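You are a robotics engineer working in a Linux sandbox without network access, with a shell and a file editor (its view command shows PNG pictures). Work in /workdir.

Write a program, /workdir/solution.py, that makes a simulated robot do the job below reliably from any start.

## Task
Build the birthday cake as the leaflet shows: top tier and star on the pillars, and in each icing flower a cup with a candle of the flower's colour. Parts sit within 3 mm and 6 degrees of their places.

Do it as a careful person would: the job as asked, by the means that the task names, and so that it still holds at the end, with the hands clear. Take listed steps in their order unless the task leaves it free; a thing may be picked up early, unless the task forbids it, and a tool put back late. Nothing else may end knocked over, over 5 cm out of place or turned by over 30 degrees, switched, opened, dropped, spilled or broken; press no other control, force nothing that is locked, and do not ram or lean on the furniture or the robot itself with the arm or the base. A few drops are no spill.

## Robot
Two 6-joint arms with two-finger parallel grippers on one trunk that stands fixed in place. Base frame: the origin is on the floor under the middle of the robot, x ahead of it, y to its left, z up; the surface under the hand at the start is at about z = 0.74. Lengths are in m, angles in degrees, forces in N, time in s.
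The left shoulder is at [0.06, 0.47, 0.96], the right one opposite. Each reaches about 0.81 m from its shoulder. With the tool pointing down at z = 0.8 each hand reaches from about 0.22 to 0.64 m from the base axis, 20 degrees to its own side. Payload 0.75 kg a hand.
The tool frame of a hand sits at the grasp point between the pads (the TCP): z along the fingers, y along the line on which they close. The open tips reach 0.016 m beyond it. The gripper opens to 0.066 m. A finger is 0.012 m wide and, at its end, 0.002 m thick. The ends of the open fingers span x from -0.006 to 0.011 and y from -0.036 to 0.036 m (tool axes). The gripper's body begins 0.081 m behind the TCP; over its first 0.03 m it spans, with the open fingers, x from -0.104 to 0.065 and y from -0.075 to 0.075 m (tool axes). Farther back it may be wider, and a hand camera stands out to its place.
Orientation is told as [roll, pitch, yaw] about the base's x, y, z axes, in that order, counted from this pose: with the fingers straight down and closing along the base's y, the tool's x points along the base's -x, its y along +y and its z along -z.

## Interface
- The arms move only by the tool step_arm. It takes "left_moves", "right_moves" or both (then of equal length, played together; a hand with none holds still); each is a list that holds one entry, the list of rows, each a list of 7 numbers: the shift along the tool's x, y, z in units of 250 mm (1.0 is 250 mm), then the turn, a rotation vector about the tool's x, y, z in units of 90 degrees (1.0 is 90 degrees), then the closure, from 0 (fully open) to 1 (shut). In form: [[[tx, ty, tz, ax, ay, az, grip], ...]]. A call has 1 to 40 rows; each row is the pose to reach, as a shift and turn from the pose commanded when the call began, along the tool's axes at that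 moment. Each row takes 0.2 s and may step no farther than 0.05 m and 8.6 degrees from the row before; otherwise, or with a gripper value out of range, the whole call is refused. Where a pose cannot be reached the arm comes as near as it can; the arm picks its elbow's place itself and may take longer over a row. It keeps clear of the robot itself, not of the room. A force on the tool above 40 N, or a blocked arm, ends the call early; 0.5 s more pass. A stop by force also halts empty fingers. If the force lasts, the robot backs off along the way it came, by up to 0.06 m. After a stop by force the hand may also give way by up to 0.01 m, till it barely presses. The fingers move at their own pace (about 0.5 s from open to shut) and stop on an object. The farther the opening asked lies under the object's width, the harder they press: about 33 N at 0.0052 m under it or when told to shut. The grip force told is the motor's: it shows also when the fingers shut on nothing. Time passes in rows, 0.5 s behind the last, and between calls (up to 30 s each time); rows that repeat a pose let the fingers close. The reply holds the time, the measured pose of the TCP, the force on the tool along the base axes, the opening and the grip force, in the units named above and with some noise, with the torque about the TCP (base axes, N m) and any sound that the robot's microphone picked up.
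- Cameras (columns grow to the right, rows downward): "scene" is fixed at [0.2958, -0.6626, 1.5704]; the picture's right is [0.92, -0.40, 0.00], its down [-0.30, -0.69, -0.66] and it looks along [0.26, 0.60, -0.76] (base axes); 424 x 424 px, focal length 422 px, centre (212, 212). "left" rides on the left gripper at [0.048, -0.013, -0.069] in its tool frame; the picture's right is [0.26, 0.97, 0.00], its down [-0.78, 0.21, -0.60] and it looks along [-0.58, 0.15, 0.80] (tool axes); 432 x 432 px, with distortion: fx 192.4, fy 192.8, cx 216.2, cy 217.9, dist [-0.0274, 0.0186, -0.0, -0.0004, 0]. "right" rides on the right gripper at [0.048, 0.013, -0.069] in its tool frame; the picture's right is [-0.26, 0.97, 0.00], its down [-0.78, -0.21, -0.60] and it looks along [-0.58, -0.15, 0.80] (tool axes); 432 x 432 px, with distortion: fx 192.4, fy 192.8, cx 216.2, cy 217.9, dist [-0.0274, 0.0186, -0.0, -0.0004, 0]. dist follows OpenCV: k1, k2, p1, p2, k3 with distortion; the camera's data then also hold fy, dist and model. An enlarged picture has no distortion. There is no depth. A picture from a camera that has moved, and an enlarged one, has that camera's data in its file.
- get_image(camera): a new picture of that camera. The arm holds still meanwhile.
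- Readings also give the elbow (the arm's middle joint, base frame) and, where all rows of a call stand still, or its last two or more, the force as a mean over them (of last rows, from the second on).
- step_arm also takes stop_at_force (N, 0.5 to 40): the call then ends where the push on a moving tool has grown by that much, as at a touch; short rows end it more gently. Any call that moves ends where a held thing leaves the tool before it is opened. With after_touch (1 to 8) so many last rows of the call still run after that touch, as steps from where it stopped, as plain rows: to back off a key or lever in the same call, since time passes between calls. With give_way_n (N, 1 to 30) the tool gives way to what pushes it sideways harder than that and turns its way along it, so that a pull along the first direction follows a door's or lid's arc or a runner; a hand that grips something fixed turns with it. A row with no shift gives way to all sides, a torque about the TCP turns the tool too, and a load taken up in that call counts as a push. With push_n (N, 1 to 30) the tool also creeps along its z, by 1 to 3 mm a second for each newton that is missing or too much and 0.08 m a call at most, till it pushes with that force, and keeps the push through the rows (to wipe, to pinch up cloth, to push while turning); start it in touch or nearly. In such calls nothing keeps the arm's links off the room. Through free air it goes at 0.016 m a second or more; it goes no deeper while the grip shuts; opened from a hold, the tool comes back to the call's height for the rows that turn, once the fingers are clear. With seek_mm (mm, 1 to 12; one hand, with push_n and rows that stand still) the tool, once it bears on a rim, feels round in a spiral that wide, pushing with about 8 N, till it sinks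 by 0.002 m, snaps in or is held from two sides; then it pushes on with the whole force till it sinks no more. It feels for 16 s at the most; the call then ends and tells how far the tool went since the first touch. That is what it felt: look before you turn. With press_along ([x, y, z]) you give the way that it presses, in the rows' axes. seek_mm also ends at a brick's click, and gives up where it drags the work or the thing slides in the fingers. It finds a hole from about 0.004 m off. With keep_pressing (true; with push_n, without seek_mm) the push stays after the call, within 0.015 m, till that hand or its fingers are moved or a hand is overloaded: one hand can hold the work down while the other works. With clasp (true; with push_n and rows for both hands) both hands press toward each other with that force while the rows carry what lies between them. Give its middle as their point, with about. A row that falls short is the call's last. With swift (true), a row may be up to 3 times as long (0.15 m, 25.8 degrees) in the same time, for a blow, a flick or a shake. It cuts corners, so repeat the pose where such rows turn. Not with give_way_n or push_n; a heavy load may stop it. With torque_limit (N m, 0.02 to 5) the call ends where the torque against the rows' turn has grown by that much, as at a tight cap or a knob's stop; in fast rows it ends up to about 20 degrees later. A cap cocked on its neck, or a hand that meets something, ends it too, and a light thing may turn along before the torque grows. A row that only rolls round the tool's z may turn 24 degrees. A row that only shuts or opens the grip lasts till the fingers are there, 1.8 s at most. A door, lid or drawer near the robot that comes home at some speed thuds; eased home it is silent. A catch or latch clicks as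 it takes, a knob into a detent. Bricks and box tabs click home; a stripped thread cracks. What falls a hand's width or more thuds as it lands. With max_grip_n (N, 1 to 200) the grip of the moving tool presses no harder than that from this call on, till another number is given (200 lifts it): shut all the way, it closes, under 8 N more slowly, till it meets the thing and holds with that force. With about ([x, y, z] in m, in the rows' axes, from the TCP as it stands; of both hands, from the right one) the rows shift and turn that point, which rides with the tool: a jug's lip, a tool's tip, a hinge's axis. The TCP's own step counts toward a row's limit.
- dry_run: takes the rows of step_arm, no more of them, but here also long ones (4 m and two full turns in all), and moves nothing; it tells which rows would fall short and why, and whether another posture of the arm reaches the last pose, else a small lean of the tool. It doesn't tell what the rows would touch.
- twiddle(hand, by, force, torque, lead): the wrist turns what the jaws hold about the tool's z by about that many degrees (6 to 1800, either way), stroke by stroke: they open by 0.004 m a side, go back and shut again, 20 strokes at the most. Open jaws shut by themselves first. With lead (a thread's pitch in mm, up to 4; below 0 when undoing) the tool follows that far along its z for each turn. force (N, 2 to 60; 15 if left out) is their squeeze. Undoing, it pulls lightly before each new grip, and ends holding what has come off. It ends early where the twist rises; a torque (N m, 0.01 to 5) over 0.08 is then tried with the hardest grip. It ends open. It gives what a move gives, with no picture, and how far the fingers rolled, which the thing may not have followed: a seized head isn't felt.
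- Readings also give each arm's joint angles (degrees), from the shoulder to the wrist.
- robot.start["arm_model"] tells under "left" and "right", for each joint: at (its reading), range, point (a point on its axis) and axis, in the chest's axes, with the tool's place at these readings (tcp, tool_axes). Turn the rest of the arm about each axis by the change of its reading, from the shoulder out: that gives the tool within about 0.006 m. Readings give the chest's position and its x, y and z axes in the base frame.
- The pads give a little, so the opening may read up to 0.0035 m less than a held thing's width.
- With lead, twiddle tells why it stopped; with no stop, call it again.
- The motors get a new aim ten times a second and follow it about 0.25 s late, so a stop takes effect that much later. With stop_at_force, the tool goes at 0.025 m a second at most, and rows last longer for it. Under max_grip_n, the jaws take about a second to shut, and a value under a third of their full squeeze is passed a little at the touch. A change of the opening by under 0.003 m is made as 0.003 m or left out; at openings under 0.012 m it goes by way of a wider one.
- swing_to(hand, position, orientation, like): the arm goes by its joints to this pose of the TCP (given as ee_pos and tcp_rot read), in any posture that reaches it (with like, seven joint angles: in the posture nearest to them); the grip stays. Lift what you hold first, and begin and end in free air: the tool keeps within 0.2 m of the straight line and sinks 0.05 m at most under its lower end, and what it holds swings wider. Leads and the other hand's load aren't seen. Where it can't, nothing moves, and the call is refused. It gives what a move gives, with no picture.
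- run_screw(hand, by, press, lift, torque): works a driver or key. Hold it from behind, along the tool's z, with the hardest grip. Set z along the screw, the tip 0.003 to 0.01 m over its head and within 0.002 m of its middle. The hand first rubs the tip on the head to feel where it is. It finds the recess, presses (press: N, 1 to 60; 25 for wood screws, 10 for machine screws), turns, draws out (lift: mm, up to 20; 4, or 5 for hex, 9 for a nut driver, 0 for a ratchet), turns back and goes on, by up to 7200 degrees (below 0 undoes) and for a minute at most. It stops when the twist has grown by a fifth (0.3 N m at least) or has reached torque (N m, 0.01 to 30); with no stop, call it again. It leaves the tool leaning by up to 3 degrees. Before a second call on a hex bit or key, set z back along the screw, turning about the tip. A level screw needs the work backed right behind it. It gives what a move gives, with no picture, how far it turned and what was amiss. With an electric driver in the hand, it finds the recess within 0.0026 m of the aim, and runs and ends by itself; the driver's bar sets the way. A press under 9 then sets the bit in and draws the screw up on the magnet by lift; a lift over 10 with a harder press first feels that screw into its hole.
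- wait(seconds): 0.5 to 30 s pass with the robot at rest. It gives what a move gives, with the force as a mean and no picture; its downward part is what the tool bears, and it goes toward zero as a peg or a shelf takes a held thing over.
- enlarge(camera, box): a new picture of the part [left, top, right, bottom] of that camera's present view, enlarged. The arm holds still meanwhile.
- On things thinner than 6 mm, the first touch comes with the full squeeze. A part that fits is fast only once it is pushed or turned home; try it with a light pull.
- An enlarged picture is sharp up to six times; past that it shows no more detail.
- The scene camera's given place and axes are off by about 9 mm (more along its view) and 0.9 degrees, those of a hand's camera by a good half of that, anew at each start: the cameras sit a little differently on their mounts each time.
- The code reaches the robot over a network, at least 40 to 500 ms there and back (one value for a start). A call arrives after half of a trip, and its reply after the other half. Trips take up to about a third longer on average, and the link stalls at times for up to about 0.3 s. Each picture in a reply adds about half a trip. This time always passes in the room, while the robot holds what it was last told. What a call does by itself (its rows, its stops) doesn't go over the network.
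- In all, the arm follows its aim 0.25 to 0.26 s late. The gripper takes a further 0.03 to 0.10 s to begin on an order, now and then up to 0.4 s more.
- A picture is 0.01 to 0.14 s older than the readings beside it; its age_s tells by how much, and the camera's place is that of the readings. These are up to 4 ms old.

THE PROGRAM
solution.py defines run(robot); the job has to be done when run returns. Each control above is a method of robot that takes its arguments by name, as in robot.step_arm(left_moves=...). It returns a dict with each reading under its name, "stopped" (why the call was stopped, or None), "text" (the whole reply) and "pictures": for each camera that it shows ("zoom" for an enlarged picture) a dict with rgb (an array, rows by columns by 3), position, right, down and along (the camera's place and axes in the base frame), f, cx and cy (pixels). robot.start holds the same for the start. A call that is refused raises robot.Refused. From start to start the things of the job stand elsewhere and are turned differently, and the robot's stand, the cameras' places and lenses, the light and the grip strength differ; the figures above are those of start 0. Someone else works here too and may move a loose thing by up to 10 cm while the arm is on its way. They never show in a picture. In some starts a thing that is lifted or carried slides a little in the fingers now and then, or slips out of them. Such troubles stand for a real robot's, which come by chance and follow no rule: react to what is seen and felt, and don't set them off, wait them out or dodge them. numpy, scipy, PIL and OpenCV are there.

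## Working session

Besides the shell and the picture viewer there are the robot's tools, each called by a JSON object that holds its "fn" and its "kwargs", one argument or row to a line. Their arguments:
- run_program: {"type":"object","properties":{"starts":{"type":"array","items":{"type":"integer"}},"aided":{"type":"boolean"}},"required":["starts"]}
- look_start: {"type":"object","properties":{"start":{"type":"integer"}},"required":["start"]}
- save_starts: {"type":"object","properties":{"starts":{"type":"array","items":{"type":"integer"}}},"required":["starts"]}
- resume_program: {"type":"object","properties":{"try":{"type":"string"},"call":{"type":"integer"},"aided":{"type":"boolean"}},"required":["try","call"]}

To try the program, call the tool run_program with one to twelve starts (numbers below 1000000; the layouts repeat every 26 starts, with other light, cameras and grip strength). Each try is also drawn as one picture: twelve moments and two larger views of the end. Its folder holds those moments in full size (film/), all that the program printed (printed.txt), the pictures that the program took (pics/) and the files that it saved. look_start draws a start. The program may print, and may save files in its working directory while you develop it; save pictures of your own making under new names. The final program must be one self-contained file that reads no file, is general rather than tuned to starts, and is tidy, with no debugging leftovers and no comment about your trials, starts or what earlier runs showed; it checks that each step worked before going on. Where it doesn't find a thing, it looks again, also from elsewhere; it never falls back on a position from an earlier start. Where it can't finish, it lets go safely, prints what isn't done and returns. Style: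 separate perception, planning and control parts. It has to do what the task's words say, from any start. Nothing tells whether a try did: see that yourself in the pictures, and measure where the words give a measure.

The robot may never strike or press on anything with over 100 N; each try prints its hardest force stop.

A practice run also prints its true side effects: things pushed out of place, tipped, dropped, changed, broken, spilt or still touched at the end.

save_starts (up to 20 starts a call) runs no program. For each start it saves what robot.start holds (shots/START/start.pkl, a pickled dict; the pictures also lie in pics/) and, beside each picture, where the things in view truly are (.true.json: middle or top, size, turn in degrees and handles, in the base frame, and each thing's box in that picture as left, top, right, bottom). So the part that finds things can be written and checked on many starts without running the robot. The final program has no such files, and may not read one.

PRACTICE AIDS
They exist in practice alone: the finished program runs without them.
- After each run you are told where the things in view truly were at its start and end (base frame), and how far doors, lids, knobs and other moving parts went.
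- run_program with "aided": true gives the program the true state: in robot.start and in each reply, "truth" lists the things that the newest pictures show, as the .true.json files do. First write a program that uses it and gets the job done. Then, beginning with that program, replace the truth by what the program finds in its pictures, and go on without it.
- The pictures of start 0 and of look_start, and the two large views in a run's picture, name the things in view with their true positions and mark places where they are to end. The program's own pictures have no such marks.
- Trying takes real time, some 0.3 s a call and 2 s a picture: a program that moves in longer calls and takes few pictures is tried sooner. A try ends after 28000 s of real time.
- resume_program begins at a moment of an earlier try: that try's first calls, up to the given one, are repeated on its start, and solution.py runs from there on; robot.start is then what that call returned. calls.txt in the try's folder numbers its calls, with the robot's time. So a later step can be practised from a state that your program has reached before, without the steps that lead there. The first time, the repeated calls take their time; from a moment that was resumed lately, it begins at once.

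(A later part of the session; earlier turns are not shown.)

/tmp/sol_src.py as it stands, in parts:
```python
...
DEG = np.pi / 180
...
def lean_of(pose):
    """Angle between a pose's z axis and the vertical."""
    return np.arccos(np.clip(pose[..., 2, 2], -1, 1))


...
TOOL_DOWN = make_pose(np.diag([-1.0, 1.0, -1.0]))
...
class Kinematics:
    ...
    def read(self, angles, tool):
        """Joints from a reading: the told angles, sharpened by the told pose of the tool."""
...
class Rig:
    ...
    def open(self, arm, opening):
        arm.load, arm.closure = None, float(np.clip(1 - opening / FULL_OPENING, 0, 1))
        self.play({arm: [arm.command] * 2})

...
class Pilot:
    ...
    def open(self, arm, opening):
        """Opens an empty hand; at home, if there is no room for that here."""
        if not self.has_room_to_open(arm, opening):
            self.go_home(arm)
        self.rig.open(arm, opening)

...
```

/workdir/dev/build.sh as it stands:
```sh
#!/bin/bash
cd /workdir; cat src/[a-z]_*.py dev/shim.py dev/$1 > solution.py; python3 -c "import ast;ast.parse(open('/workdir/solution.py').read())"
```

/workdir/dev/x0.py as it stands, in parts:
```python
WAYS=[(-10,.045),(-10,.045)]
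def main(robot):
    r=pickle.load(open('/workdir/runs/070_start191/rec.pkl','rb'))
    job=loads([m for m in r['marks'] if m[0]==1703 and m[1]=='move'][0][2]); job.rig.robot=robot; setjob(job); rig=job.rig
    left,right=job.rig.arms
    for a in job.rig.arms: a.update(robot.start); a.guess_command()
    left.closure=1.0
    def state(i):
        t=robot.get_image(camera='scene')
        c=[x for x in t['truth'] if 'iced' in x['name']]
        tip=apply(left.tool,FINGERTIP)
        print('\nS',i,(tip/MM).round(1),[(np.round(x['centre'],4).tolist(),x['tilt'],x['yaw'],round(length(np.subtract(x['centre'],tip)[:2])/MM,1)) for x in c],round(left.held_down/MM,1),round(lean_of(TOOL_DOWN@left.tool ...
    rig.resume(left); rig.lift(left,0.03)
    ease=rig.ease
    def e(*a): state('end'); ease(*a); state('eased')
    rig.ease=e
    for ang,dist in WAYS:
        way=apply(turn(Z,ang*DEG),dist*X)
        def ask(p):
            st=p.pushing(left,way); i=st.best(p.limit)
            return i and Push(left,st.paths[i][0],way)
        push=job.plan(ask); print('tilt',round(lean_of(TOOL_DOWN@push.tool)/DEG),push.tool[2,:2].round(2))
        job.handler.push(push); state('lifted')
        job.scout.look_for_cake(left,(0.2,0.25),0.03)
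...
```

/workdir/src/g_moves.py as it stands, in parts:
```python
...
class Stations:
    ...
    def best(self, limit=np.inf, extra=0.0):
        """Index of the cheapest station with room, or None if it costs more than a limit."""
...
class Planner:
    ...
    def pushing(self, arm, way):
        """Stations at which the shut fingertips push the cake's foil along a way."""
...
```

{"fn": "resume_program", "kwargs": {
  "try": "070_start191",
  "call": 1715,
  "aided": true
}}

```text
start 191: the program ran to its end; ended at 2604 s after 39 calls; force stops 0; side effects: party cake is still touched; picture: runs/082_start191/film.png
truly, at the start (base frame, m): iced birthday cake middle [0.588, -0.034, 0.781], turned 179.0 degrees; spiked pillar middle [0.525, -0.284, 0.789], turned -94.0 degrees; spiked pillar middle [0.585, -0.288, 0.789], turned -94.0 degrees; spiked pillar middle [0.581, -0.343, 0.789], turned -94.0 degrees; separator plate middle [0.698, -0.326, 0.774], turned -94.0 degrees; small top tier middle [0.571, -0.42, 0.784], turned -94.0 degrees; gold star topper middle [0.721, -0.428, 0.774], turned -94.0 degrees; candle cup middle [0.436, 0.124, 0.747], turned -161.0 degrees; candle cup middle [0.413, 0.139, 0.755], turned 73.0 degrees; candle cup middle [0.407, 0.289, 0.755], turned 71.0 degrees; candle cup middle [0.504, 0.381, 0.747], turned 71.0 degrees; candle cup middle [0.391, 0.282, 0.747], turned 54.0 degrees
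truly, at the end (base frame, m): iced birthday cake middle [0.548, -0.033, 0.782], turned -175.0 degrees; spiked pillar middle [0.572, -0.006, 0.834], turned -7.0 degrees; spiked pillar middle [0.52, -0.011, 0.834], turned -24.0 degrees; spiked pillar middle [0.577, -0.057, 0.833], turned 80.0 degrees; spiked pillar middle [0.525, -0.062, 0.834], turned 57.0 degrees; separator plate middle [0.549, -0.035, 0.887], turned -85.0 degrees; small top tier middle [0.549, -0.034, 0.901], turned 151.0 degrees; gold star topper middle [0.549, -0.033, 0.939], turned 3.0 degrees; candle cup middle [0.521, -0.093, 0.822], turned -24.0 degrees; pink striped candle middle [0.484, -0.041, 0.857], turned 5.0 degrees; candle cup middle [0.614, -0.027, 0.822], turned -115.0 degrees; blue striped candle middle [0.521, -0.094, 0.856], turned -127.0 degrees; candle cup middle [0.587, -0.087, 0.822], turned -25.0 degrees; candle cup middle [0.511, 0.02, 0.823], turned 5.0 degrees; pink striped candle middle [0.614, -0.028, 0.856], turned -173.0 degrees; candle cup middle [0.483, -0.04, 0.823], turned -175.0 degrees

calls 39 pics 15 sim 2603 real 116 in calls 116
```

```bash
cd /workdir; d=$(ls -d runs/*_start191 | tail -1); echo $d; cut -c1-200 $d/full.txt | grep "^S\|^0" | tail -16
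```

```text
runs/082_start191
S 1725 [431.9 -10.7 742.9] [([0.527, -0.029, 0.781], 0, -174.0, np.float64(96.8))] 126.3 24.9
S 1726 [437.2 -12.2 742.6] [([0.531, -0.03, 0.781], 0, -174.0, np.float64(95.5))] 126.3 24.7
S 1727 [443.6 -13.9 743.5] [([0.537, -0.032, 0.781], 0, -174.0, np.float64(95.1))] 125.2 24.7
S 1728 [447.9 -15.8 743.3] [([0.541, -0.033, 0.781], 0, -173.0, np.float64(94.7))] 125.2 24.8
S 1729 [453.  -16.1 742.8] [([0.545, -0.034, 0.781], 0, -174.0, np.float64(93.7))] 125.7 24.9
S 1730 [460.  -15.8 742. ] [([0.552, -0.035, 0.781], 0, -174.0, np.float64(93.9))] 126.3 24.9
S 1731 [465.3 -16.8 741.9] [([0.554, -0.036, 0.781], 0, -174.0, np.float64(90.8))] 126.2 24.9
S eased [460.8 -14.8 741.6] [([0.555, -0.036, 0.781], 0, -174.0, np.float64(96.6))] 0.2 24.5
S open [460.  -14.8 742.4] [([0.559, -0.038, 0.782], 1, -174.0, np.float64(101.7))] 0.7 24.3
0.0067
S 4 [459.6 -14.8 742.5] [([0.559, -0.038, 0.782], 1, -174.0, np.float64(102.1))] -0.1 24.9
S 8 [457.3 -12.5 742.4] [([0.556, -0.037, 0.782], 1, -175.0, np.float64(101.7))] 0.7 25.1
S 12 [452.6 -10.3 742.3] [([0.551, -0.035, 0.782], 1, -175.0, np.float64(101.4))] 0.6 24.6
S up3 [449.7  -9.3 742.5] [([0.548, -0.034, 0.782], 1, -174.0, np.float64(101.4))] 3.0 23.9
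S up6 [449.3  -9.6 742.4] [([0.548, -0.034, 0.782], 1, -174.0, np.float64(101.7))] 10.9 23.9
S up9 [449.4  -8.8 742.5] [([0.548, -0.034, 0.782], 1, -175.0, np.float64(101.8))] 17.9 23.8
```

```bash
cd /workdir/dev; (echo "WAYS=[(-10,.045),(-10,.045)]"; cat x21.py) > x0.py; ./build.sh x0.py
```

```text
(no output)
```

{"fn": "resume_program", "kwargs": {
  "try": "070_start191",
  "call": 1715,
  "aided": true
}}

```text
start 191: the program ran to its end; ended at 2600 s after 25 calls; force stops 1, the hardest at 40 N; side effects: party cake is still touched; picture: runs/083_start191/film.png
truly, at the start (base frame, m): iced birthday cake middle [0.588, -0.034, 0.781], turned 179.0 degrees; spiked pillar middle [0.525, -0.284, 0.789], turned -94.0 degrees; spiked pillar middle [0.585, -0.288, 0.789], turned -94.0 degrees; spiked pillar middle [0.581, -0.343, 0.789], turned -94.0 degrees; separator plate middle [0.698, -0.326, 0.774], turned -94.0 degrees; small top tier middle [0.571, -0.42, 0.784], turned -94.0 degrees; gold star topper middle [0.721, -0.428, 0.774], turned -94.0 degrees; candle cup middle [0.436, 0.124, 0.747], turned -161.0 degrees; candle cup middle [0.413, 0.139, 0.755], turned 73.0 degrees; candle cup middle [0.407, 0.289, 0.755], turned 71.0 degrees; candle cup middle [0.504, 0.381, 0.747], turned 71.0 degrees; candle cup middle [0.391, 0.282, 0.747], turned 54.0 degrees
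truly, at the end (base frame, m): iced birthday cake middle [0.497, -0.013, 0.781], turned -177.0 degrees; spiked pillar middle [0.521, 0.015, 0.832], turned -9.0 degrees; spiked pillar middle [0.471, 0.011, 0.832], turned -27.0 degrees; spiked pillar middle [0.524, -0.037, 0.832], turned 78.0 degrees; spiked pillar middle [0.473, -0.04, 0.832], turned 55.0 degrees; separator plate middle [0.497, -0.013, 0.886], turned -87.0 degrees; small top tier middle [0.497, -0.012, 0.9], turned 150.0 degrees; gold star topper middle [0.498, -0.012, 0.938], turned 1.0 degrees; candle cup middle [0.468, -0.072, 0.821], turned -26.0 degrees; candle cup middle [0.563, -0.009, 0.821], turned -118.0 degrees; blue striped candle middle [0.468, -0.071, 0.855], turned -129.0 degrees; candle cup middle [0.533, -0.068, 0.821], turned -27.0 degrees; pink striped candle middle [0.563, -0.009, 0.855], turned -177.0 degrees; candle cup middle [0.432, -0.017, 0.821], turned -177.0 degrees; yellow striped candle middle [0.533, -0.068, 0.855], turned -127.0 degrees; pink candle board middle [0.594, 0.25, 0.75], turned -90.0 degrees
, 'stopped in row 3 (left hand): the force on the tool passed its limit at 40 N (the readings are from after the stop); the commanded pose is now the measured one']
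Traceback (most recent call last):

calls 25 pics 2 sim 2600 real 46 in calls 46
```

```bash
cd /workdir; d=$(ls -d runs/*_start191 | tail -1); echo $d; cut -c1-700 $d/full.txt | grep -v "^  \|^$" | tail -16
```

```text
runs/083_start191
tilt 30 [-0.   0.5]
d: -0.8 2.8 5.2; 0 d: 0.1 0.3 3.4; 0.26 d: 0.1 -0.0 1.7; 0 d: -0.2 0.6 -0.1; 0 s: -0.9 -5.0 -1.7; 2.62 2.60 s: 0.0 0.0 -2.1; 11.12 0 s: 0.2 1.3 -4.1; 17.98 0 s: 0.2 1.3 -4.2; 22.47 0.16 s: 0.5 2.9 -4.3; 31.24 0 s: 0.5 3.0 -5.6; 38.54 0 s: 0.6 3.3 -5.0; 45.01 0 
S end [420.8  -6.8 743. ] [([0.513, -0.022, 0.781], 0, -179.0, np.float64(93.5))] 2.1 29.6
S eased [414.1  -2.9 743.1] [([0.509, -0.02, 0.781], 0, -179.0, np.float64(96.4))] 6.7 29.3
Traceback (most recent call last):
<run_path>.Trouble: the arm was stopped: stopped in row 3 (left hand): the force on the tool passed its limit at 40 N (the readings are from after the stop); the commanded pose is now the measured one
```

```bash
cd /workdir; cp dev/src_v11/g_moves.py src/g_moves.py; diff -rq src dev/src_v11; cd dev; python3 - <<'P'
s=open('x21.py').read()
s=s.replace("for ang,dist in WAYS:","for ang,dist,left,face,lo in [(a,d,rig.arms[h],f,lo) for a,d,h,f,lo in WAYS]:")
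s=s.replace("st=p.pushing(left,way); i=st.best(p.limit)","st=p.pushing(left,way); T=st.paths[:,0]; i=st.best(p.limit,np.where(((np.abs(T[:,2,1])>np.abs(T[:,2,0]))==(face=='back'))&(lean_of(TOOL_DOWN@T)>lo*DEG),0,np.inf))")
open('x21.py','w').write(s)
P
(echo "WAYS=[(-10,.09,0,'side',0)]"; cat x21.py) > x0.py; ./build.sh x0.py
```

```text
(no output)
```

{"fn": "resume_program", "kwargs": {
  "try": "070_start191",
  "call": 1715,
  "aided": true
}}

```text
start 191: the program ran to its end; ended at 2613 s after 35 calls; force stops 0; side effects: none; picture: runs/084_start191/film.png
truly, at the start (base frame, m): iced birthday cake middle [0.588, -0.034, 0.781], turned 179.0 degrees; spiked pillar middle [0.525, -0.284, 0.789], turned -94.0 degrees; spiked pillar middle [0.585, -0.288, 0.789], turned -94.0 degrees; spiked pillar middle [0.581, -0.343, 0.789], turned -94.0 degrees; separator plate middle [0.698, -0.326, 0.774], turned -94.0 degrees; small top tier middle [0.571, -0.42, 0.784], turned -94.0 degrees; gold star topper middle [0.721, -0.428, 0.774], turned -94.0 degrees; candle cup middle [0.436, 0.124, 0.747], turned -161.0 degrees; candle cup middle [0.413, 0.139, 0.755], turned 73.0 degrees; candle cup middle [0.407, 0.289, 0.755], turned 71.0 degrees; candle cup middle [0.504, 0.381, 0.747], turned 71.0 degrees; candle cup middle [0.391, 0.282, 0.747], turned 54.0 degrees
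truly, at the end (base frame, m): iced birthday cake middle [0.56, -0.029, 0.781], turned 180.0 degrees; spiked pillar middle [0.586, -0.003, 0.832], turned -13.0 degrees; spiked pillar middle [0.535, -0.003, 0.832], turned -31.0 degrees; spiked pillar middle [0.585, -0.055, 0.832], turned 76.0 degrees; spiked pillar middle [0.534, -0.054, 0.832], turned 51.0 degrees; separator plate middle [0.56, -0.029, 0.886], turned -90.0 degrees; small top tier middle [0.56, -0.028, 0.9], turned 146.0 degrees; gold star topper middle [0.562, -0.028, 0.938], turned -2.0 degrees; candle cup middle [0.527, -0.086, 0.821], turned -28.0 degrees; pink striped candle middle [0.494, -0.029, 0.855], turned 0.0 degrees; candle cup middle [0.626, -0.029, 0.821], turned -122.0 degrees; blue striped candle middle [0.527, -0.086, 0.855], turned -132.0 degrees; candle cup middle [0.592, -0.086, 0.821], turned -30.0 degrees; yellow striped candle middle [0.528, 0.028, 0.855], turned 108.0 degrees; candle cup middle [0.528, 0.028, 0.821], turned -2.0 degrees; pink striped candle middle [0.625, -0.029, 0.855], turned 179.0 degrees

calls 35 pics 4 sim 2612 real 58 in calls 57
```

```bash
cd /workdir; d=$(ls -d runs/*_start191 | tail -1); echo $d; cut -c1-700 $d/full.txt | grep -v "^  \|^$" | tail -16; cd dev; (echo "WAYS=[(-10,.09,1,'back',0)]"; cat x21.py) > x0.py; ./build.sh x0.py
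```

```text
runs/084_start191
tilt 25 [0.42 0.  ]
d: 0.9 -0.5 7.4; 0 d: 0.6 -0.1 3.5; 0 d: -0.4 -0.0 1.4; 0 d: -1.0 1.0 -0.5; 0 s: -0.6 -3.6 -3.3; 0.77 4.99 s: 0.6 3.2 -5.2; 11.41 0 s: 0.8 4.3 -3.0; 21.97 0 s: 0.8 4.7 -2.8; 33.13 0 s: 0.8 4.5 -3.0; 44.44 0 s: 0.9 5.0 -1.6; 55.02 0 s: 1.0 5.9 -3.0; 64.69 0 s: 0.3 1.7 -3.1; 70.99 0 s: 1.0 5.4 -3.0; 82.09 0 s: 1.1 6.4 -3.0; 90.54 0 
S end [466.2 -11.5 743. ] [([0.56, -0.029, 0.781], 0, 180.0, np.float64(95.4))] 2.0 24.9
S eased [454.7 -14.6 746.6] [([0.56, -0.029, 0.781], 0, 180.0, np.float64(106.3))] -0.0 24.9
S lifted [451.8 -13.1 771.6] [([0.56, -0.029, 0.781], 0, 180.0, np.float64(109.3))] 3.0 24.3
35 cake [0.84/117] -2.6 3.4 0.2 / 0.0 0.0 -6.7;
```

{"fn": "resume_program", "kwargs": {
  "try": "070_start191",
  "call": 1715,
  "aided": true
}}

```text
start 191: the program ran to its end; ended at 2614 s after 34 calls; force stops 1, the hardest at 40 N; side effects: party cake is still touched; cake candle1 does not stay where it was left; picture: runs/085_start191/film.png
truly, at the start (base frame, m): iced birthday cake middle [0.588, -0.034, 0.781], turned 179.0 degrees; spiked pillar middle [0.525, -0.284, 0.789], turned -94.0 degrees; spiked pillar middle [0.585, -0.288, 0.789], turned -94.0 degrees; spiked pillar middle [0.581, -0.343, 0.789], turned -94.0 degrees; separator plate middle [0.698, -0.326, 0.774], turned -94.0 degrees; small top tier middle [0.571, -0.42, 0.784], turned -94.0 degrees; gold star topper middle [0.721, -0.428, 0.774], turned -94.0 degrees; candle cup middle [0.436, 0.124, 0.747], turned -161.0 degrees; candle cup middle [0.413, 0.139, 0.755], turned 73.0 degrees; candle cup middle [0.407, 0.289, 0.755], turned 71.0 degrees; candle cup middle [0.504, 0.381, 0.747], turned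 71.0 degrees; candle cup middle [0.391, 0.282, 0.747], turned 54.0 degrees
truly, at the end (base frame, m): iced birthday cake middle [0.543, -0.043, 0.785], turned 178.0 degrees; spiked pillar middle [0.571, -0.016, 0.835], turned -21.0 degrees; spiked pillar middle [0.519, -0.015, 0.837], turned -29.0 degrees; spiked pillar middle [0.517, -0.066, 0.838], turned 43.0 degrees; separator plate middle [0.545, -0.04, 0.891], turned -93.0 degrees; small top tier middle [0.545, -0.039, 0.904], turned 144.0 degrees; gold star topper middle [0.546, -0.037, 0.942], turned -6.0 degrees; candle cup middle [0.478, -0.039, 0.828], turned -179.0 degrees; blue striped candle middle [0.58, 0.018, 0.856], turned 94.0 degrees; pink candle board middle [0.594, 0.25, 0.75], turned -90.0 degrees; pink pillar board middle [0.625, -0.361, 0.75], turned -94.0 degrees
ps so far: 1, the hardest at 40 N', 'stopped in row 2 (right hand): the force on the tool passed its limit at 40 N (the readings are from after the stop); the commanded pose is now the measured one']

calls 34 pics 3 sim 2614 real 83 in calls 81
```

```bash
cd /workdir; d=$(ls -d runs/*_start191 | tail -1); echo $d; cut -c1-700 $d/full.txt | grep -v "^  \|^$" | tail -16
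```

```text
runs/085_start191
tilt 30 [ 0.  -0.5]
d: 0.1 1.1 6.5; 0 d: 0.0 0.8 2.6; 0 d: 0.3 0.8 1.1; 0.0478 d: 0.7 1.0 0.3; 0.10 s: 0.5 2.6 -3.3; 1.15 4.51 s: 0.3 1.8 -3.9; 10.37 0 s: -0.3 -1.7 -3.2; 20.85 0 s: 0.1 0.4 -2.7; 27.93 0 s: 0.2 0.9 -3.1; 35.87 0 s: -0.0 -0.2 -3.9; 38.95 2.00 s: 0.1 0.3 -2.9; 47.98 0 s: 0.0 0.2 -2.2; 56.16 0 s: 0.2 0.9 -2.5; 58.50 2.95 s: -0.5 -3.0 -3.1; 67.84 0 s: -0.2 -0.9 -2.6; 78.31 0 s: -0.7 -3.8 -4.3; 84.96 0 s: -0.6 -3.4 -5.2; 91.73 0 
S end [465.6 -21.6 740.8] [([0.562, -0.035, 0.782], 0, 178.0, np.float64(97.3))] 4.0 29.7
S eased [460.2 -23.8 740.7] [([0.557, -0.037, 0.782], 0, 179.0, np.float64(97.7))] 3.5 29.6
S lifted [448.6 -28.7 746.5] [([0.547, -0.041, 0.785], 2, 178.0, np.float64(99.1))] 21.6 28.3
on.py", line 3131, in main
<run_path>.Trouble: the arm was stopped: stopped in row 2 (right hand): the force on the tool passed its limit at 40 N (the readings are from after the stop); the commanded pose is now the measured one
```

```bash
cd /workdir; ls src dev | head -150; grep -n "def pushing" -A90 src/g_moves.py
```

```text
dev:
build.sh
caketop.npy
cal1.py
cal2.py
cal3.py
cal4.py
cal_0.pkl
cal_1.pkl
common.py
e1.py
e10.py
e2.py
e3.py
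e4.py
e40.py
e41.py
e42.py
e43.py
e44.py
e45.py
e46.py
e47.py
e48.py
e49.py
e5.py
e50.py
e51.py
e52.py
e6.py
e7.py
e8.py
e9.py
ed.py
edges.json
feas.py
final.py
final_out.py
fine.pkl
fr.py
gripview.py
kin.py
lg.py
lg.sh
lib.py
obs5.pkl
old_h_job.py
old_i_handling.py
partview.py
prof.py
res.sh
sb.sh
seqs.pkl
shim.py
show.py
sight6.pkl
sim.py
src_v1
src_v10
src_v11
src_v2
src_v3
src_v4
src_v5
src_v6
src_v7
src_v8
src_v9
t1.py
t10.py
t11.py
t12.py
t13.py
t14.py
t15.py
t16.py
t17.py
t18.py
t19.py
t2.py
t20.py
t21.py
t22.py
t23.py
t24.py
t25.py
t26.py
t27.py
t28.py
t29.py
t3.py
t30.py
t31.py
t32.py
t33.py
t34.py
t35.py
t36.py
t37.py
t38.py
t39.py
t4.py
t40.py
t41.py
t42.py
t43.py
t44.py
t45.py
t46.py
t47.py
t48.py
t49.py
t5.py
t50.py
t51.py
t52.py
t53.py
t54.py
t55.py
t56.py
t57.py
t58.py
t59.py
t6.py
t60.py
t61.py
t62.py
t63.py
t64.py
t65.py
t66.py
t67.py
t68.py
t69.py
t7.py
t70.py
t71.py
t72.py
t73.py
t74.py
t75.py
t76.py
t77.py
t78.py
t79.py
t8.py
t80.py
t81.py
t82.py
t83.py
397:    def pushing(self, arm, way):
398-        """Stations at which the shut fingertips push the cake's foil along a way."""
399-        cake, ahead = self.world.cake.pose, unit(way)
400-        veer, tilt, spin = combinations(
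401-            np.arange(-75, 76, 15) * DEG, np.arange(25, 61, 5) * DEG, np.arange(4) * 90 * DEG)
402-        touch = cake[:3, 3] * [1, 1, 0] - ahead * (FOIL_RADIUS + 2 * MM) + (TABLE_Z + 6 * MM) * Z
403-        tools = shift(touch) @ tool_attitude(bearing(way) + veer, tilt, spin) @ shift(-FINGERTIP)
404-        back, up, none = -PUSH_GAP * ahead, PUSH_RISE * Z, np.zeros(3)
405-        offsets, scenes = [], []
406-        for moved, aside in ((none, none), (way / 2, none), (way, none),
407-                             (none, back), (none, back + up), (way, back + up)):
408-            offsets.append(moved + aside)
409-            scenes.append([Thing("icing", ICING, thing.pose) if thing.name == "cake" and not aside.any() else thing
410-                           for thing in self.world.around(cake=shift(moved) @ cake)])
411-        stations = Stations(arm, shift(np.array(offsets)) @ tools[:, None], scenes, 1 * MM)
412-        stations.cost = np.nan_to_num(awkwardness(stations.q).max(-1), nan=np.inf, posinf=np.inf) + 0.2 * veer ** 2
413-        return self.wary(stations)
414-
415-
416-def easiest(arms, world, question):
417-    """The first answer to a question from planners that put up with more and more."""
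418-    for patience in range(len(PATIENCES)):
419-        if answer := question(Planner(arms, world, patience)):
420-            return answer
421-    raise Trouble("no move was found that has room")
```

```bash
cd /workdir; grep -n "def push" -A75 src/j_handling.py; cat src/k_job.py
```

```text
151:    def push(self, push):
152-        """Slides the cake by its foil."""
153-        rig, arm, ahead, cake = self.rig, push.arm, unit(push.way), self.world.cake
154-        back, gone = shift(-PUSH_GAP * ahead), 0.0
155-        self.pilot.go_home(rig.other(arm))
156-        rig.shut(arm)
157-        self.pilot.hover(arm, back @ push.tool, PUSH_RISE)
158-        if arm.shortfall is None:
159-            arm.shortfall = rig.feel_table(arm, FINGERTIP, back @ push.tool)
160-            rig.line(arm, shift(PUSH_RISE * Z) @ back @ push.tool)
161-        touch = shift(-arm.shortfall * Z) @ push.tool
162-        if rig.approach(arm, FINGERTIP, back @ touch) < 3 * MM:
163-            gone = rig.shove(arm, FINGERTIP, touch, push.way)
164-            self.world.move_cake(shift(ahead * max(0.0, gone - 2 * MM)) @ cake.pose)
165-            rig.ease(arm, back @ shift(gone * ahead + 2 * MM * Z) @ touch)
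166-        rig.lift(arm, PUSH_RISE)
167-        if gone < min(0.015, length(push.way) / 2):
168-            raise Trouble("the cake could not be pushed")


class Job:
    """Builds the cake move by move, and gets over setbacks."""

    STEPS, SETBACKS = 160, 45

    def __init__(self, robot):
        self.rig, self.world = Rig(robot), World()
        self.pilot = Pilot(self.rig, self.world)
        self.scout = Scout(self.pilot)
        self.handler = Handler(self.scout)
        self.setbacks, self.surveys, self.impasses = 0, 0, 0
        self.tries_with_load, self.passes = 0, 0    # since the held part was taken; passes from hand to hand
        self.cake_in_doubt, self.inspected = False, False
        self.pusher = None    # the arm that has pushed the cake since it was last seen

    def build(self):
        for _ in range(self.STEPS):
            self.pilot.site = None
            try:
                if self.setbacks > self.SETBACKS or not self.advance():
                    return
            except (Trouble, np.linalg.LinAlgError) as trouble:
                self.note(trouble)

    def note(self, trouble):
        print(f"Setback: {trouble}.")
        LOG('SETBACK', str(trouble))
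        self.setbacks += 1
        self.cake_in_doubt |= isinstance(trouble, CakeMoved)
        if self.pilot.site is not None:
            self.world.failures.append(self.pilot.site)
        if isinstance(trouble, Lost):
            self.world.lose([trouble.part])

    def advance(self):
        """Does the next thing that is due; returns False if there is none."""
        world, places = self.world, self.world.open_places()
        holder = next((arm for arm in self.rig.arms if arm.load), None)
        if world.cake_home is None:
            with self.pilot.keeping_off(LOW_THINGS):
                self.scout.calibrate()
        elif self.pusher:
            if not self.scout.look_for_cake(self.pusher, (0.2, 0.25), 0.03):
                self.scout.locate_cake(self.pusher)
            self.pusher = None
        elif self.cake_in_doubt:
            self.follow_cake(holder)
        elif holder:
            self.carry_out(self.way_on(holder, places))
        elif world.lost:
            with self.pilot.keeping_off(LOW_THINGS):
                self.scout.search(world.lost.pop())
        elif self.surveys < 3 and any(world.missing(step[0]) > 0 for step in world.steps):
            self.survey()
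        elif places and not world.parts_for(places[0]):
            self.supply(places[0])
        elif places:
            self.carry_out(self.next_move(places))
        elif not self.inspected:
            self.scout.inspect()
            self.inspected = True
        elif not world.cake_is_home():
            self.carry_out(self.plan(lambda planner: planner.push(world.cake_home, 0.09)))
        else:
            return False
        return True

    def survey(self):
        """Looks over the table for the parts that are not known, each time from elsewhere."""
        self.surveys += 1
        with self.pilot.keeping_off(LOW_THINGS):
            self.scout.survey(SURVEY_DISTANCES[self.surveys - 1], fallen=self.surveys > 1)
        CHECKPOINT('surveyed')

    def supply(self, place):
        """Seeks a part for a place; in the end, gives the place up."""
        if self.surveys < len(SURVEY_DISTANCES) and self.world.missing(place) > 0:
            self.survey()
        else:
            self.world.give_up(place)

    def next_move(self, places):
        """The next move for the places. Where there is none, their parts are looked at anew before one is given up."""
        try:
            return self.plan(lambda planner: planner.next_move(places))
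        except Trouble:
            self.impasses += 1
            self.world.failures = []
            if self.impasses % 3:
                self.world.lose(self.world.parts_for(places[0]))
            else:
                self.world.give_up(places[0])
            raise

    def plan(self, question):
        return easiest(self.rig.arms, self.world, question)

    def way_on(self, arm, places):
        """What to do with a part in a hand: put it in, pass it on, fetch the cake nearer, or lay it down."""
        part = arm.load
        places = [place for place in places if place.takes(part)]
        questions = [lambda planner: (planner.onward(arm, places)
                                      or planner.patience >= self.passes and planner.handover(places, part)),
                     Planner.fetch_cake,
                     lambda planner: part.kind.rolls and planner.handover([], part)]
        self.tries_with_load += 1
        for question in questions if places and self.tries_with_load < (9 if part.kind.rolls else 5) else ():
            with contextlib.suppress(Trouble):
                return self.plan(question)
        return self.plan(lambda planner: planner.setting_down(arm))

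    def carry_out(self, move):
        CHECKPOINT('move')
        if isinstance(move, Push):
            LOG('PUSH', move.arm.hand, move.way / MM)
            self.pusher = move.arm
            return self.handler.push(move)
        LOG('TRANSFER', move.arm.hand, move.part.name, move.part.centre / MM, move.place or ('HAND' if move.sequel else 'LAY'), move.goal[:3, 3] / MM, float(move.cost), (move.part.kind.grips + move.part.kind.other_grips).index(move.grip))
        if not move.arm.load:
            self.tries_with_load, self.passes = 0 if move.sequel else 1, 0
            self.handler.take(move)
        if move.place:
            self.handler.put(move)
        elif move.sequel:
            self.handler.hand_over(move)
            self.passes += 1
        else:
            self.handler.lay(move)

    def follow_cake(self, holder):
        """Finds the cake again; a long way that someone else has moved it is not to be undone."""
        world, before = self.world, self.world.cake.pose[:3, 3].copy()
        self.scout.locate_cake(self.rig.other(holder) if holder else self.pilot.nearest_arm(before))
        self.cake_in_doubt = False
        if length(way := world.cake.pose[:3, 3] - before) > 0.04:
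            world.cake_home = world.cake_home + way

    def finish(self):
        """Lays down what is still held, takes the hands clear, and tells what is not done."""
        for arm in self.rig.arms:
            with contextlib.suppress(Trouble):
                if arm.load:
                    self.handler.lay(self.plan(lambda planner: planner.setting_down(arm)))
            with contextlib.suppress(Trouble):
                self.pilot.go_home(arm)
        undone = [str(place) for place in self.world.places if not place.part]
        undone += ["looking the cake over"] * (not self.inspected)
        undone += ["setting the cake back"] * (self.world.cake_home is not None and not self.world.cake_is_home())
        print(f"Not done: {', '.join(undone)}." if undone else "The cake is built.")


def run(robot):
    job = Job(robot)
    job.build()
    job.finish()
```

```bash
cd /workdir; cat src/h_control.py
```

```text
# ======================================================================================
# Control: the arms with their soft, sticking joints, and their cameras
# ======================================================================================

GIVE = np.array([1.7, 0.0, 0.75, 2.8, 1.2, 0.0]) * DEG    # of each joint to a push on the cake, per metre of lever


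class Lost(Trouble):
    """A part is not where it was, in the fingers or on the table."""

    def __init__(self, part, message):
        super().__init__(f"a {part.name} {message}")
        self.part = part


class Arm:
    """What is known of one arm: its readings, what it was last told, and what it holds."""

    def __init__(self, hand, readings):
        self.hand, self.kinematics = hand, Kinematics(hand)
        self.home = np.array([-10 if hand == "left" else 10, -15, 92, 0, 88, 0]) * DEG
        self.q, self.closure, self.squeeze = None, 0.0, 200
        self.load, self.hold = None, None    # a held part, and its pose in the tool frame
        self.grip = None                     # how it is held
        self.lens, self.balance = readings["pictures"][hand], None
        self.shortfall = None                # how far the fingertips end above where they are reckoned to be
        self.update(readings)
        self.guess_command()

    def update(self, readings):
        told = Rotation.from_euler("xyz", readings[f"{self.hand}_tcp_rot"], degrees=True).as_matrix()
        tool = make_pose(told, readings[f"{self.hand}_ee_pos"]) @ TOOL_DOWN
        self.q = self.kinematics.read(readings[f"{self.hand}_joint angles"], tool)
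        self.opening = readings[f"{self.hand}_opening"]

    def guess_command(self):
        """After a stop the command is not known exactly; the next journey sets it anew."""
        self.command = self.kinematics.nominal(self.q - self.kinematics.friction(self.q).mean(0))
        self.sure, self.band_errors = False, np.zeros((2, 6))

    @property
    def tool(self):
        return self.kinematics.tool(self.q)

    @property
    def eye(self):
        return apply(self.tool, self.kinematics.eye()[:3, 3])

    @property
    def aim(self):
        return self.kinematics.nominal_joints(self.command)

    @property
    def held_down(self):
        """How far the tool is below where friction alone could keep it."""
        free = self.aim + np.clip(self.q - self.aim, *self.kinematics.friction(self.q))
        return (self.kinematics.tool(free) - self.tool)[2, 3]

    def levers(self, point):
        """How a point of the tool moves with each joint (rows)."""
        places = apply(self.kinematics.tool(self.q + np.vstack([np.zeros(6), np.eye(6) * 1e-4])), point)
        return (places[1:] - places[0]) / 1e-4

    def postures(self, tools):
        """Joint readings for tool poses, even a little outside the working ranges."""
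        q = self.kinematics.nominal_joints(inverse(self.kinematics.base()) @ np.array(tools))
        if np.isnan(q).any():
            raise Trouble(f"the {self.hand} arm cannot reach so far")
        return q - self.kinematics.errors[:6]

    def band(self, q):
        return [edge + error for edge, error in zip(self.kinematics.friction(q), self.band_errors)]

    def learn_band(self, moved):
        """A joint that has just moved rests at the trailing edge of its friction band."""
        off, (low, high) = self.q - self.aim, self.band(self.q)
        trailing = [(moved > 0.08 * DEG) & (2 * off < low + high), (moved < -0.08 * DEG) & (2 * off > low + high)]
        trust = np.where([off < low, off > high], 0.8, 0.4 * np.array(trailing))
        self.band_errors = np.clip(self.band_errors + trust * (off - [low, high]), -1.5 * DEG, 1.5 * DEG)
        if np.abs(moved).max() > 8 * DEG:
            self.band_errors *= 0.3

    def aims_for(self, postures):
        """Aims that draw the joints through the postures in spite of weight and friction."""
        postures = np.vstack([self.q, postures])
        low, high = self.band(postures)
        shares = [np.clip((self.q - self.aim - low[0]) / (high[0] - low[0]), 0, 1)]
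        for step in np.diff(postures, axis=0):
            shares.append(np.clip(shares[-1] - step / (0.1 * DEG), 0, 1))
        return (postures - low - np.array(shares) * (high - low))[1:]

    def command_for(self, point, goal):
        """The command, shifted but not turned, that brings a point of the tool towards a goal."""
        probes = np.vstack([np.zeros(3), np.eye(3) * MM])
        aims = self.kinematics.nominal_joints(shift(probes) @ self.command)
        by_shift, by_joint, way = (aims[1:] - aims[0]).T / MM, self.levers(point).T, goal - apply(self.tool, point)
        off, (low, high), step = self.q - aims[0], self.band(self.q), np.zeros(3)
        for _ in range(30):
            pulled = off - by_shift @ step
            moved = np.clip(pulled, np.minimum(low, off), np.maximum(high, off)) - pulled
            step += 0.6 * (way - by_joint @ moved)
        if not np.isfinite(step).all():
            raise Trouble(f"the {self.hand} arm is at the end of its reach")
        return shift(step) @ self.command

    def true_camera(self, told):
        """The true pose of the camera for the pose that a picture is told with."""
        return self.kinematics.tool(self.kinematics.joints_at(told)) @ self.kinematics.eye()


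def told_pose(picture):
    axes = np.array([picture["right"], picture["down"], picture["along"]]).T
    return make_pose(Rotation.from_matrix(axes).as_matrix(), picture["position"])


class Rig:
    """Moves the arms and takes their pictures."""

    def __init__(self, robot):
        self.robot = robot
        self.arms = [Arm(hand, robot.start) for hand in HANDS]
        self.moves = 0

    def other(self, arm):
        return self.arms[arm is self.arms[0]]

    def call(self, name, **arguments):
        try:
            reply = getattr(self.robot, name)(**arguments)
        except self.robot.Refused as refusal:
            raise Trouble(f"{name} was refused: {refusal}") from None
        if "left_ee_pos" in reply:
            self.moves += 1
            for arm in self.arms:
                arm.update(reply)
                if arm.load:
                    arm.load.pose = arm.tool @ arm.hold
        return reply

    def play(self, commands, **options):
        """Sends rows of commanded poses, given for one arm or, equally many, for both."""
        for first in range(0, len(next(iter(commands.values()))), 40):
            moves, before = {}, {arm: arm.q for arm in commands}
            for arm, poses in commands.items():
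                poses = np.array(poses[first:first + 40])
                steps = difference(inverse(arm.command) @ poses, np.eye(4)) / np.repeat([0.25, np.pi / 2], 3)
                moves[f"{arm.hand}_moves"] = [np.c_[steps, [arm.closure] * len(steps)].tolist()]
            reply = self.call("step_arm", **moves, **options)
            for arm, poses in commands.items():
                arm.command = poses[first:first + 40][-1]
                arm.learn_band(arm.q - before[arm])
                if reply["stopped"] or "out of reach" in reply["text"]:
                    arm.guess_command()
            for arm in self.arms:
                if arm.load and not arm.grip.is_met_at(arm.opening, 0.3):
                    part, arm.load = arm.load, None
                    raise Lost(part, "slipped out of the fingers")
            if reply["stopped"]:
                raise Trouble(f"the arm was stopped: {reply['stopped']}")
            for arm in commands if "out of reach" in reply["text"] else ():
                self.resume(arm)

    def rows(self, arm, postures, pace):
        """Commanded poses that lead through the postures at a pace (metres a row)."""
        aims = np.vstack([arm.aim, arm.aims_for(postures)])
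        aims = np.vstack([np.linspace(a, b, 4, endpoint=False) for a, b in zip(aims, aims[1:])] + [aims[-1]])
        poses = arm.kinematics.nominal(aims)
        steps = difference(poses[1:], poses[:-1])
        effort = np.max([length(steps[:, :3]) / pace, length(steps[:, 3:]) / (8 * DEG),
                         np.abs(np.diff(aims, axis=0)).max(1) / (12 * DEG)], axis=0)
        effort = np.r_[0, np.cumsum(effort + 1e-9)]
        at = np.linspace(0, effort[-1], int(effort[-1]) + 2)[1:]
        return list(arm.kinematics.nominal(np.stack([np.interp(at, effort, a) for a in aims.T], -1)))

    def travel(self, arm, waypoints, pace=0.045):
        """Goes through free air, evenly by the joints from each posture to the next."""
        self.resume(arm)
        for goal in waypoints:
            self.play({arm: self.rows(arm, np.linspace(arm.q, goal, 12)[1:], pace)})

    def resume(self, arm):
        """Makes the command known again by naming a pose where the arm stands."""
        if not arm.sure:
            aim = arm.q - arm.kinematics.friction(arm.q).mean(0)
            pose = arm.kinematics.nominal(aim)
            angles = Rotation.from_matrix((pose @ TOOL_DOWN)[:3, :3]).as_euler("xyz", degrees=True)
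            self.call("swing_to", hand=arm.hand, position=pose[:3, 3].tolist(), orientation=angles.tolist(),
                      like=np.insert(np.degrees(aim * arm.kinematics.signs), 2, 0).tolist())
            arm.command, arm.sure = pose, True

    def line(self, arm, goal, pace=0.012):
        """Moves the tool straight to a pose."""
        start = arm.tool
        way = difference(goal, start)
        shares = np.linspace(0, 1, int(length(way[:3]) / 0.004) + 3)[1:]
        self.play({arm: self.rows(arm, arm.postures([nudged(start, way * s) for s in shares]), pace)})

    def lift(self, arm, height, pace=0.012):
        self.line(arm, shift(height * Z) @ arm.tool, pace)

    def draw_out(self, arm, height):
        """Lifts a held part, at first by short steps; returns False, with the part set back, if it sticks."""
        start = arm.tool
        for step in np.array([2, 3, 4, 4, 4]) * MM:
            self.line(arm, shift(((arm.tool - start)[2, 3] + step) * Z) @ start, 0.008)
            LOG('   up', difference(arm.tool, start)[:3] / MM, float(arm.held_down / MM))
            if arm.held_down > 8 * MM:
                self.ease(arm, start)
                return False
        self.line(arm, shift(height * Z) @ start, 0.008)
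        return True

    def ease(self, arm, goal):
        """Moves the tool to a pose nearby, and no longer presses or pulls."""
        arm.band_errors = np.zeros((2, 6))
        self.line(arm, goal)

    def shove(self, arm, point, touch, way):
        """Pushes the cake along a level way from the tool pose of the touch; returns how far it went.

        The joints are braced for the push, and the point of the tool is aimed a little low, most where the
        load sets in. The push ends early where that point rises or is held up.
        """
        ahead, gone, lag = unit(way), 0.0, 0.0
        self.line(arm, touch)
        for count in range(40):
            if count < 2:
                arm.band_errors -= GIVE / 2 * (arm.levers(point) @ ahead)
            step, before = min(6 * MM, length(way) - gone), gone
            self.line(arm, shift((gone + step) * ahead - (4.5 if count == 1 else 3) * MM * Z) @ touch)
            off = apply(arm.tool, point) - apply(touch, point)
            gone = off @ ahead
            lag = max(0.0, lag + step - 1.3 * (gone - before))
            LOG('   shove', (off - gone * ahead) / MM, float(gone / MM), float(lag / MM))
            if gone > length(way) - 2 * MM or off[2] > 3 * MM or lag > 0.02:
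                break
        return gone

    def creep(self, arm, point, goal, step):
        """One fine step of a point of the tool, steering sideways for a goal; returns where it is then."""
        here = apply(arm.tool, point)
        aside = goal - here - (goal - here) @ unit(step) * unit(step)
        way = arm.command_for(point, here + step + 0.6 * aside)[:3, 3] - arm.command[:3, 3]
        count = int(length(way) / 0.006) + 1
        self.play({arm: [shift(way * (n + 1) / count) @ arm.command for n in range(count)]})
        return apply(arm.tool, point)

    def feed(self, arm, point, goal, stride, ahead=-Z):
        """Feeds a point of the tool ahead to a goal, steering sideways; returns the way that is left.

        The joints never turn back. A tool that falls behind is bearing on something, and ends it.
        """
        left, lag = (goal - apply(arm.tool, point)) @ ahead, 0.0
        for _ in range(40):
            if left < 0.6 * MM or lag > 4 * MM:
                break
            step, before = min(left, np.clip(left / 2, 2 * MM, stride)), left
            here = self.creep(arm, point, goal, step * ahead)
            left = (goal - here) @ ahead
            lag = max(0.0, lag + step - 1.3 * (before - left))
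            LOG('   down', (here - goal) / MM, lag / MM)
        return left

    def approach(self, arm, point, goal, ahead=-Z):
        """Comes up to a tool pose along a direction; returns the way that is left."""
        way = (goal - arm.tool)[:3, 3] @ ahead
        for gone in (0.007, 0.014):
            self.line(arm, shift((gone - way) * ahead) @ goal)
        return self.feed(arm, point, apply(goal, point), 0.01, ahead)

    def feel_table(self, arm, point, tool):
        """Feels for the table under a tool pose; returns how far a point of the tool sank below its reckoned top."""
        deepest = 8 * MM
        self.approach(arm, point, tool)
        left = self.feed(arm, point, np.r_[apply(tool, point)[:2], TABLE_Z - deepest], 2 * MM)
        LOG('felt', arm.hand, float((left - deepest) / MM))
        self.ease(arm, shift(4 * MM * Z) @ tool)
        return max(0.0, deepest - left)

    def aim_at(self, arm, point, mouth):
        """Steers a point of the tool down to just over the mouth of a hole; returns whether it got there."""
        start = shift(mouth + 9 * MM * Z - apply(arm.tool, point)) @ arm.tool
        for _ in range(40):
            off, turned = apply(arm.tool, point) - mouth, length(difference(arm.tool, start)[3:]) > 3 * DEG
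            LOG('   centre', off / MM, *['T'] * int(turned))
            if off[2] < 3.2 * MM and length(off[:2]) < 0.8 * MM and not turned:
                return True
            if off[2] < 1.5 * MM or turned:
                self.line(arm, start)
            else:
                self.creep(arm, point, mouth, -Z * np.clip(0.4 * (off[2] - 2 * MM), 0.5 * MM, 2 * MM))
        return False

    def open(self, arm, opening):
        arm.load, arm.closure = None, float(np.clip(1 - opening / FULL_OPENING, 0, 1))
        self.play({arm: [arm.command] * 2})

    def shut(self, arm, squeeze=200):
        options = {"max_grip_n": squeeze} if squeeze != arm.squeeze else {}
        arm.closure, arm.squeeze = 1.0, squeeze
        self.play({arm: [arm.command] * 2}, **options)

    def picture(self, arm, target=None, radius=0.0):
        """A view from an arm's camera: the whole of it, or enlarged round a ball."""
        if target is None:
            picture = self.call("get_image", camera=arm.hand)["pictures"][arm.hand]
        else:
            whole = View(arm.lens, arm.tool @ arm.kinematics.eye())
            pixels = whole.project(target + radius * np.vstack([whole.pose[:3, :2].T, -whole.pose[:3, :2].T]))
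            half = np.clip(np.ptp(pixels, axis=0).max() / 2, 36, whole.size.min() / 2)
            middle = np.clip(pixels.mean(0), half, whole.size - half)
            box = np.rint(np.r_[middle - half, middle + half]).astype(int).tolist()
            picture = self.call("enlarge", camera=arm.hand, box=box)["pictures"]["zoom"]
        told = told_pose(picture)
        hands = [thing for a in self.arms for thing in arm_things(a, a.q, a.opening)]
        view = View(picture, arm.true_camera(told), (arm.hand, self.moves), hands)
        if arm.balance is None and target is None:
            arm.balance = colour_balance(view)
        view.told, view.balance = told, view.balance if arm.balance is None else arm.balance
        return view
```

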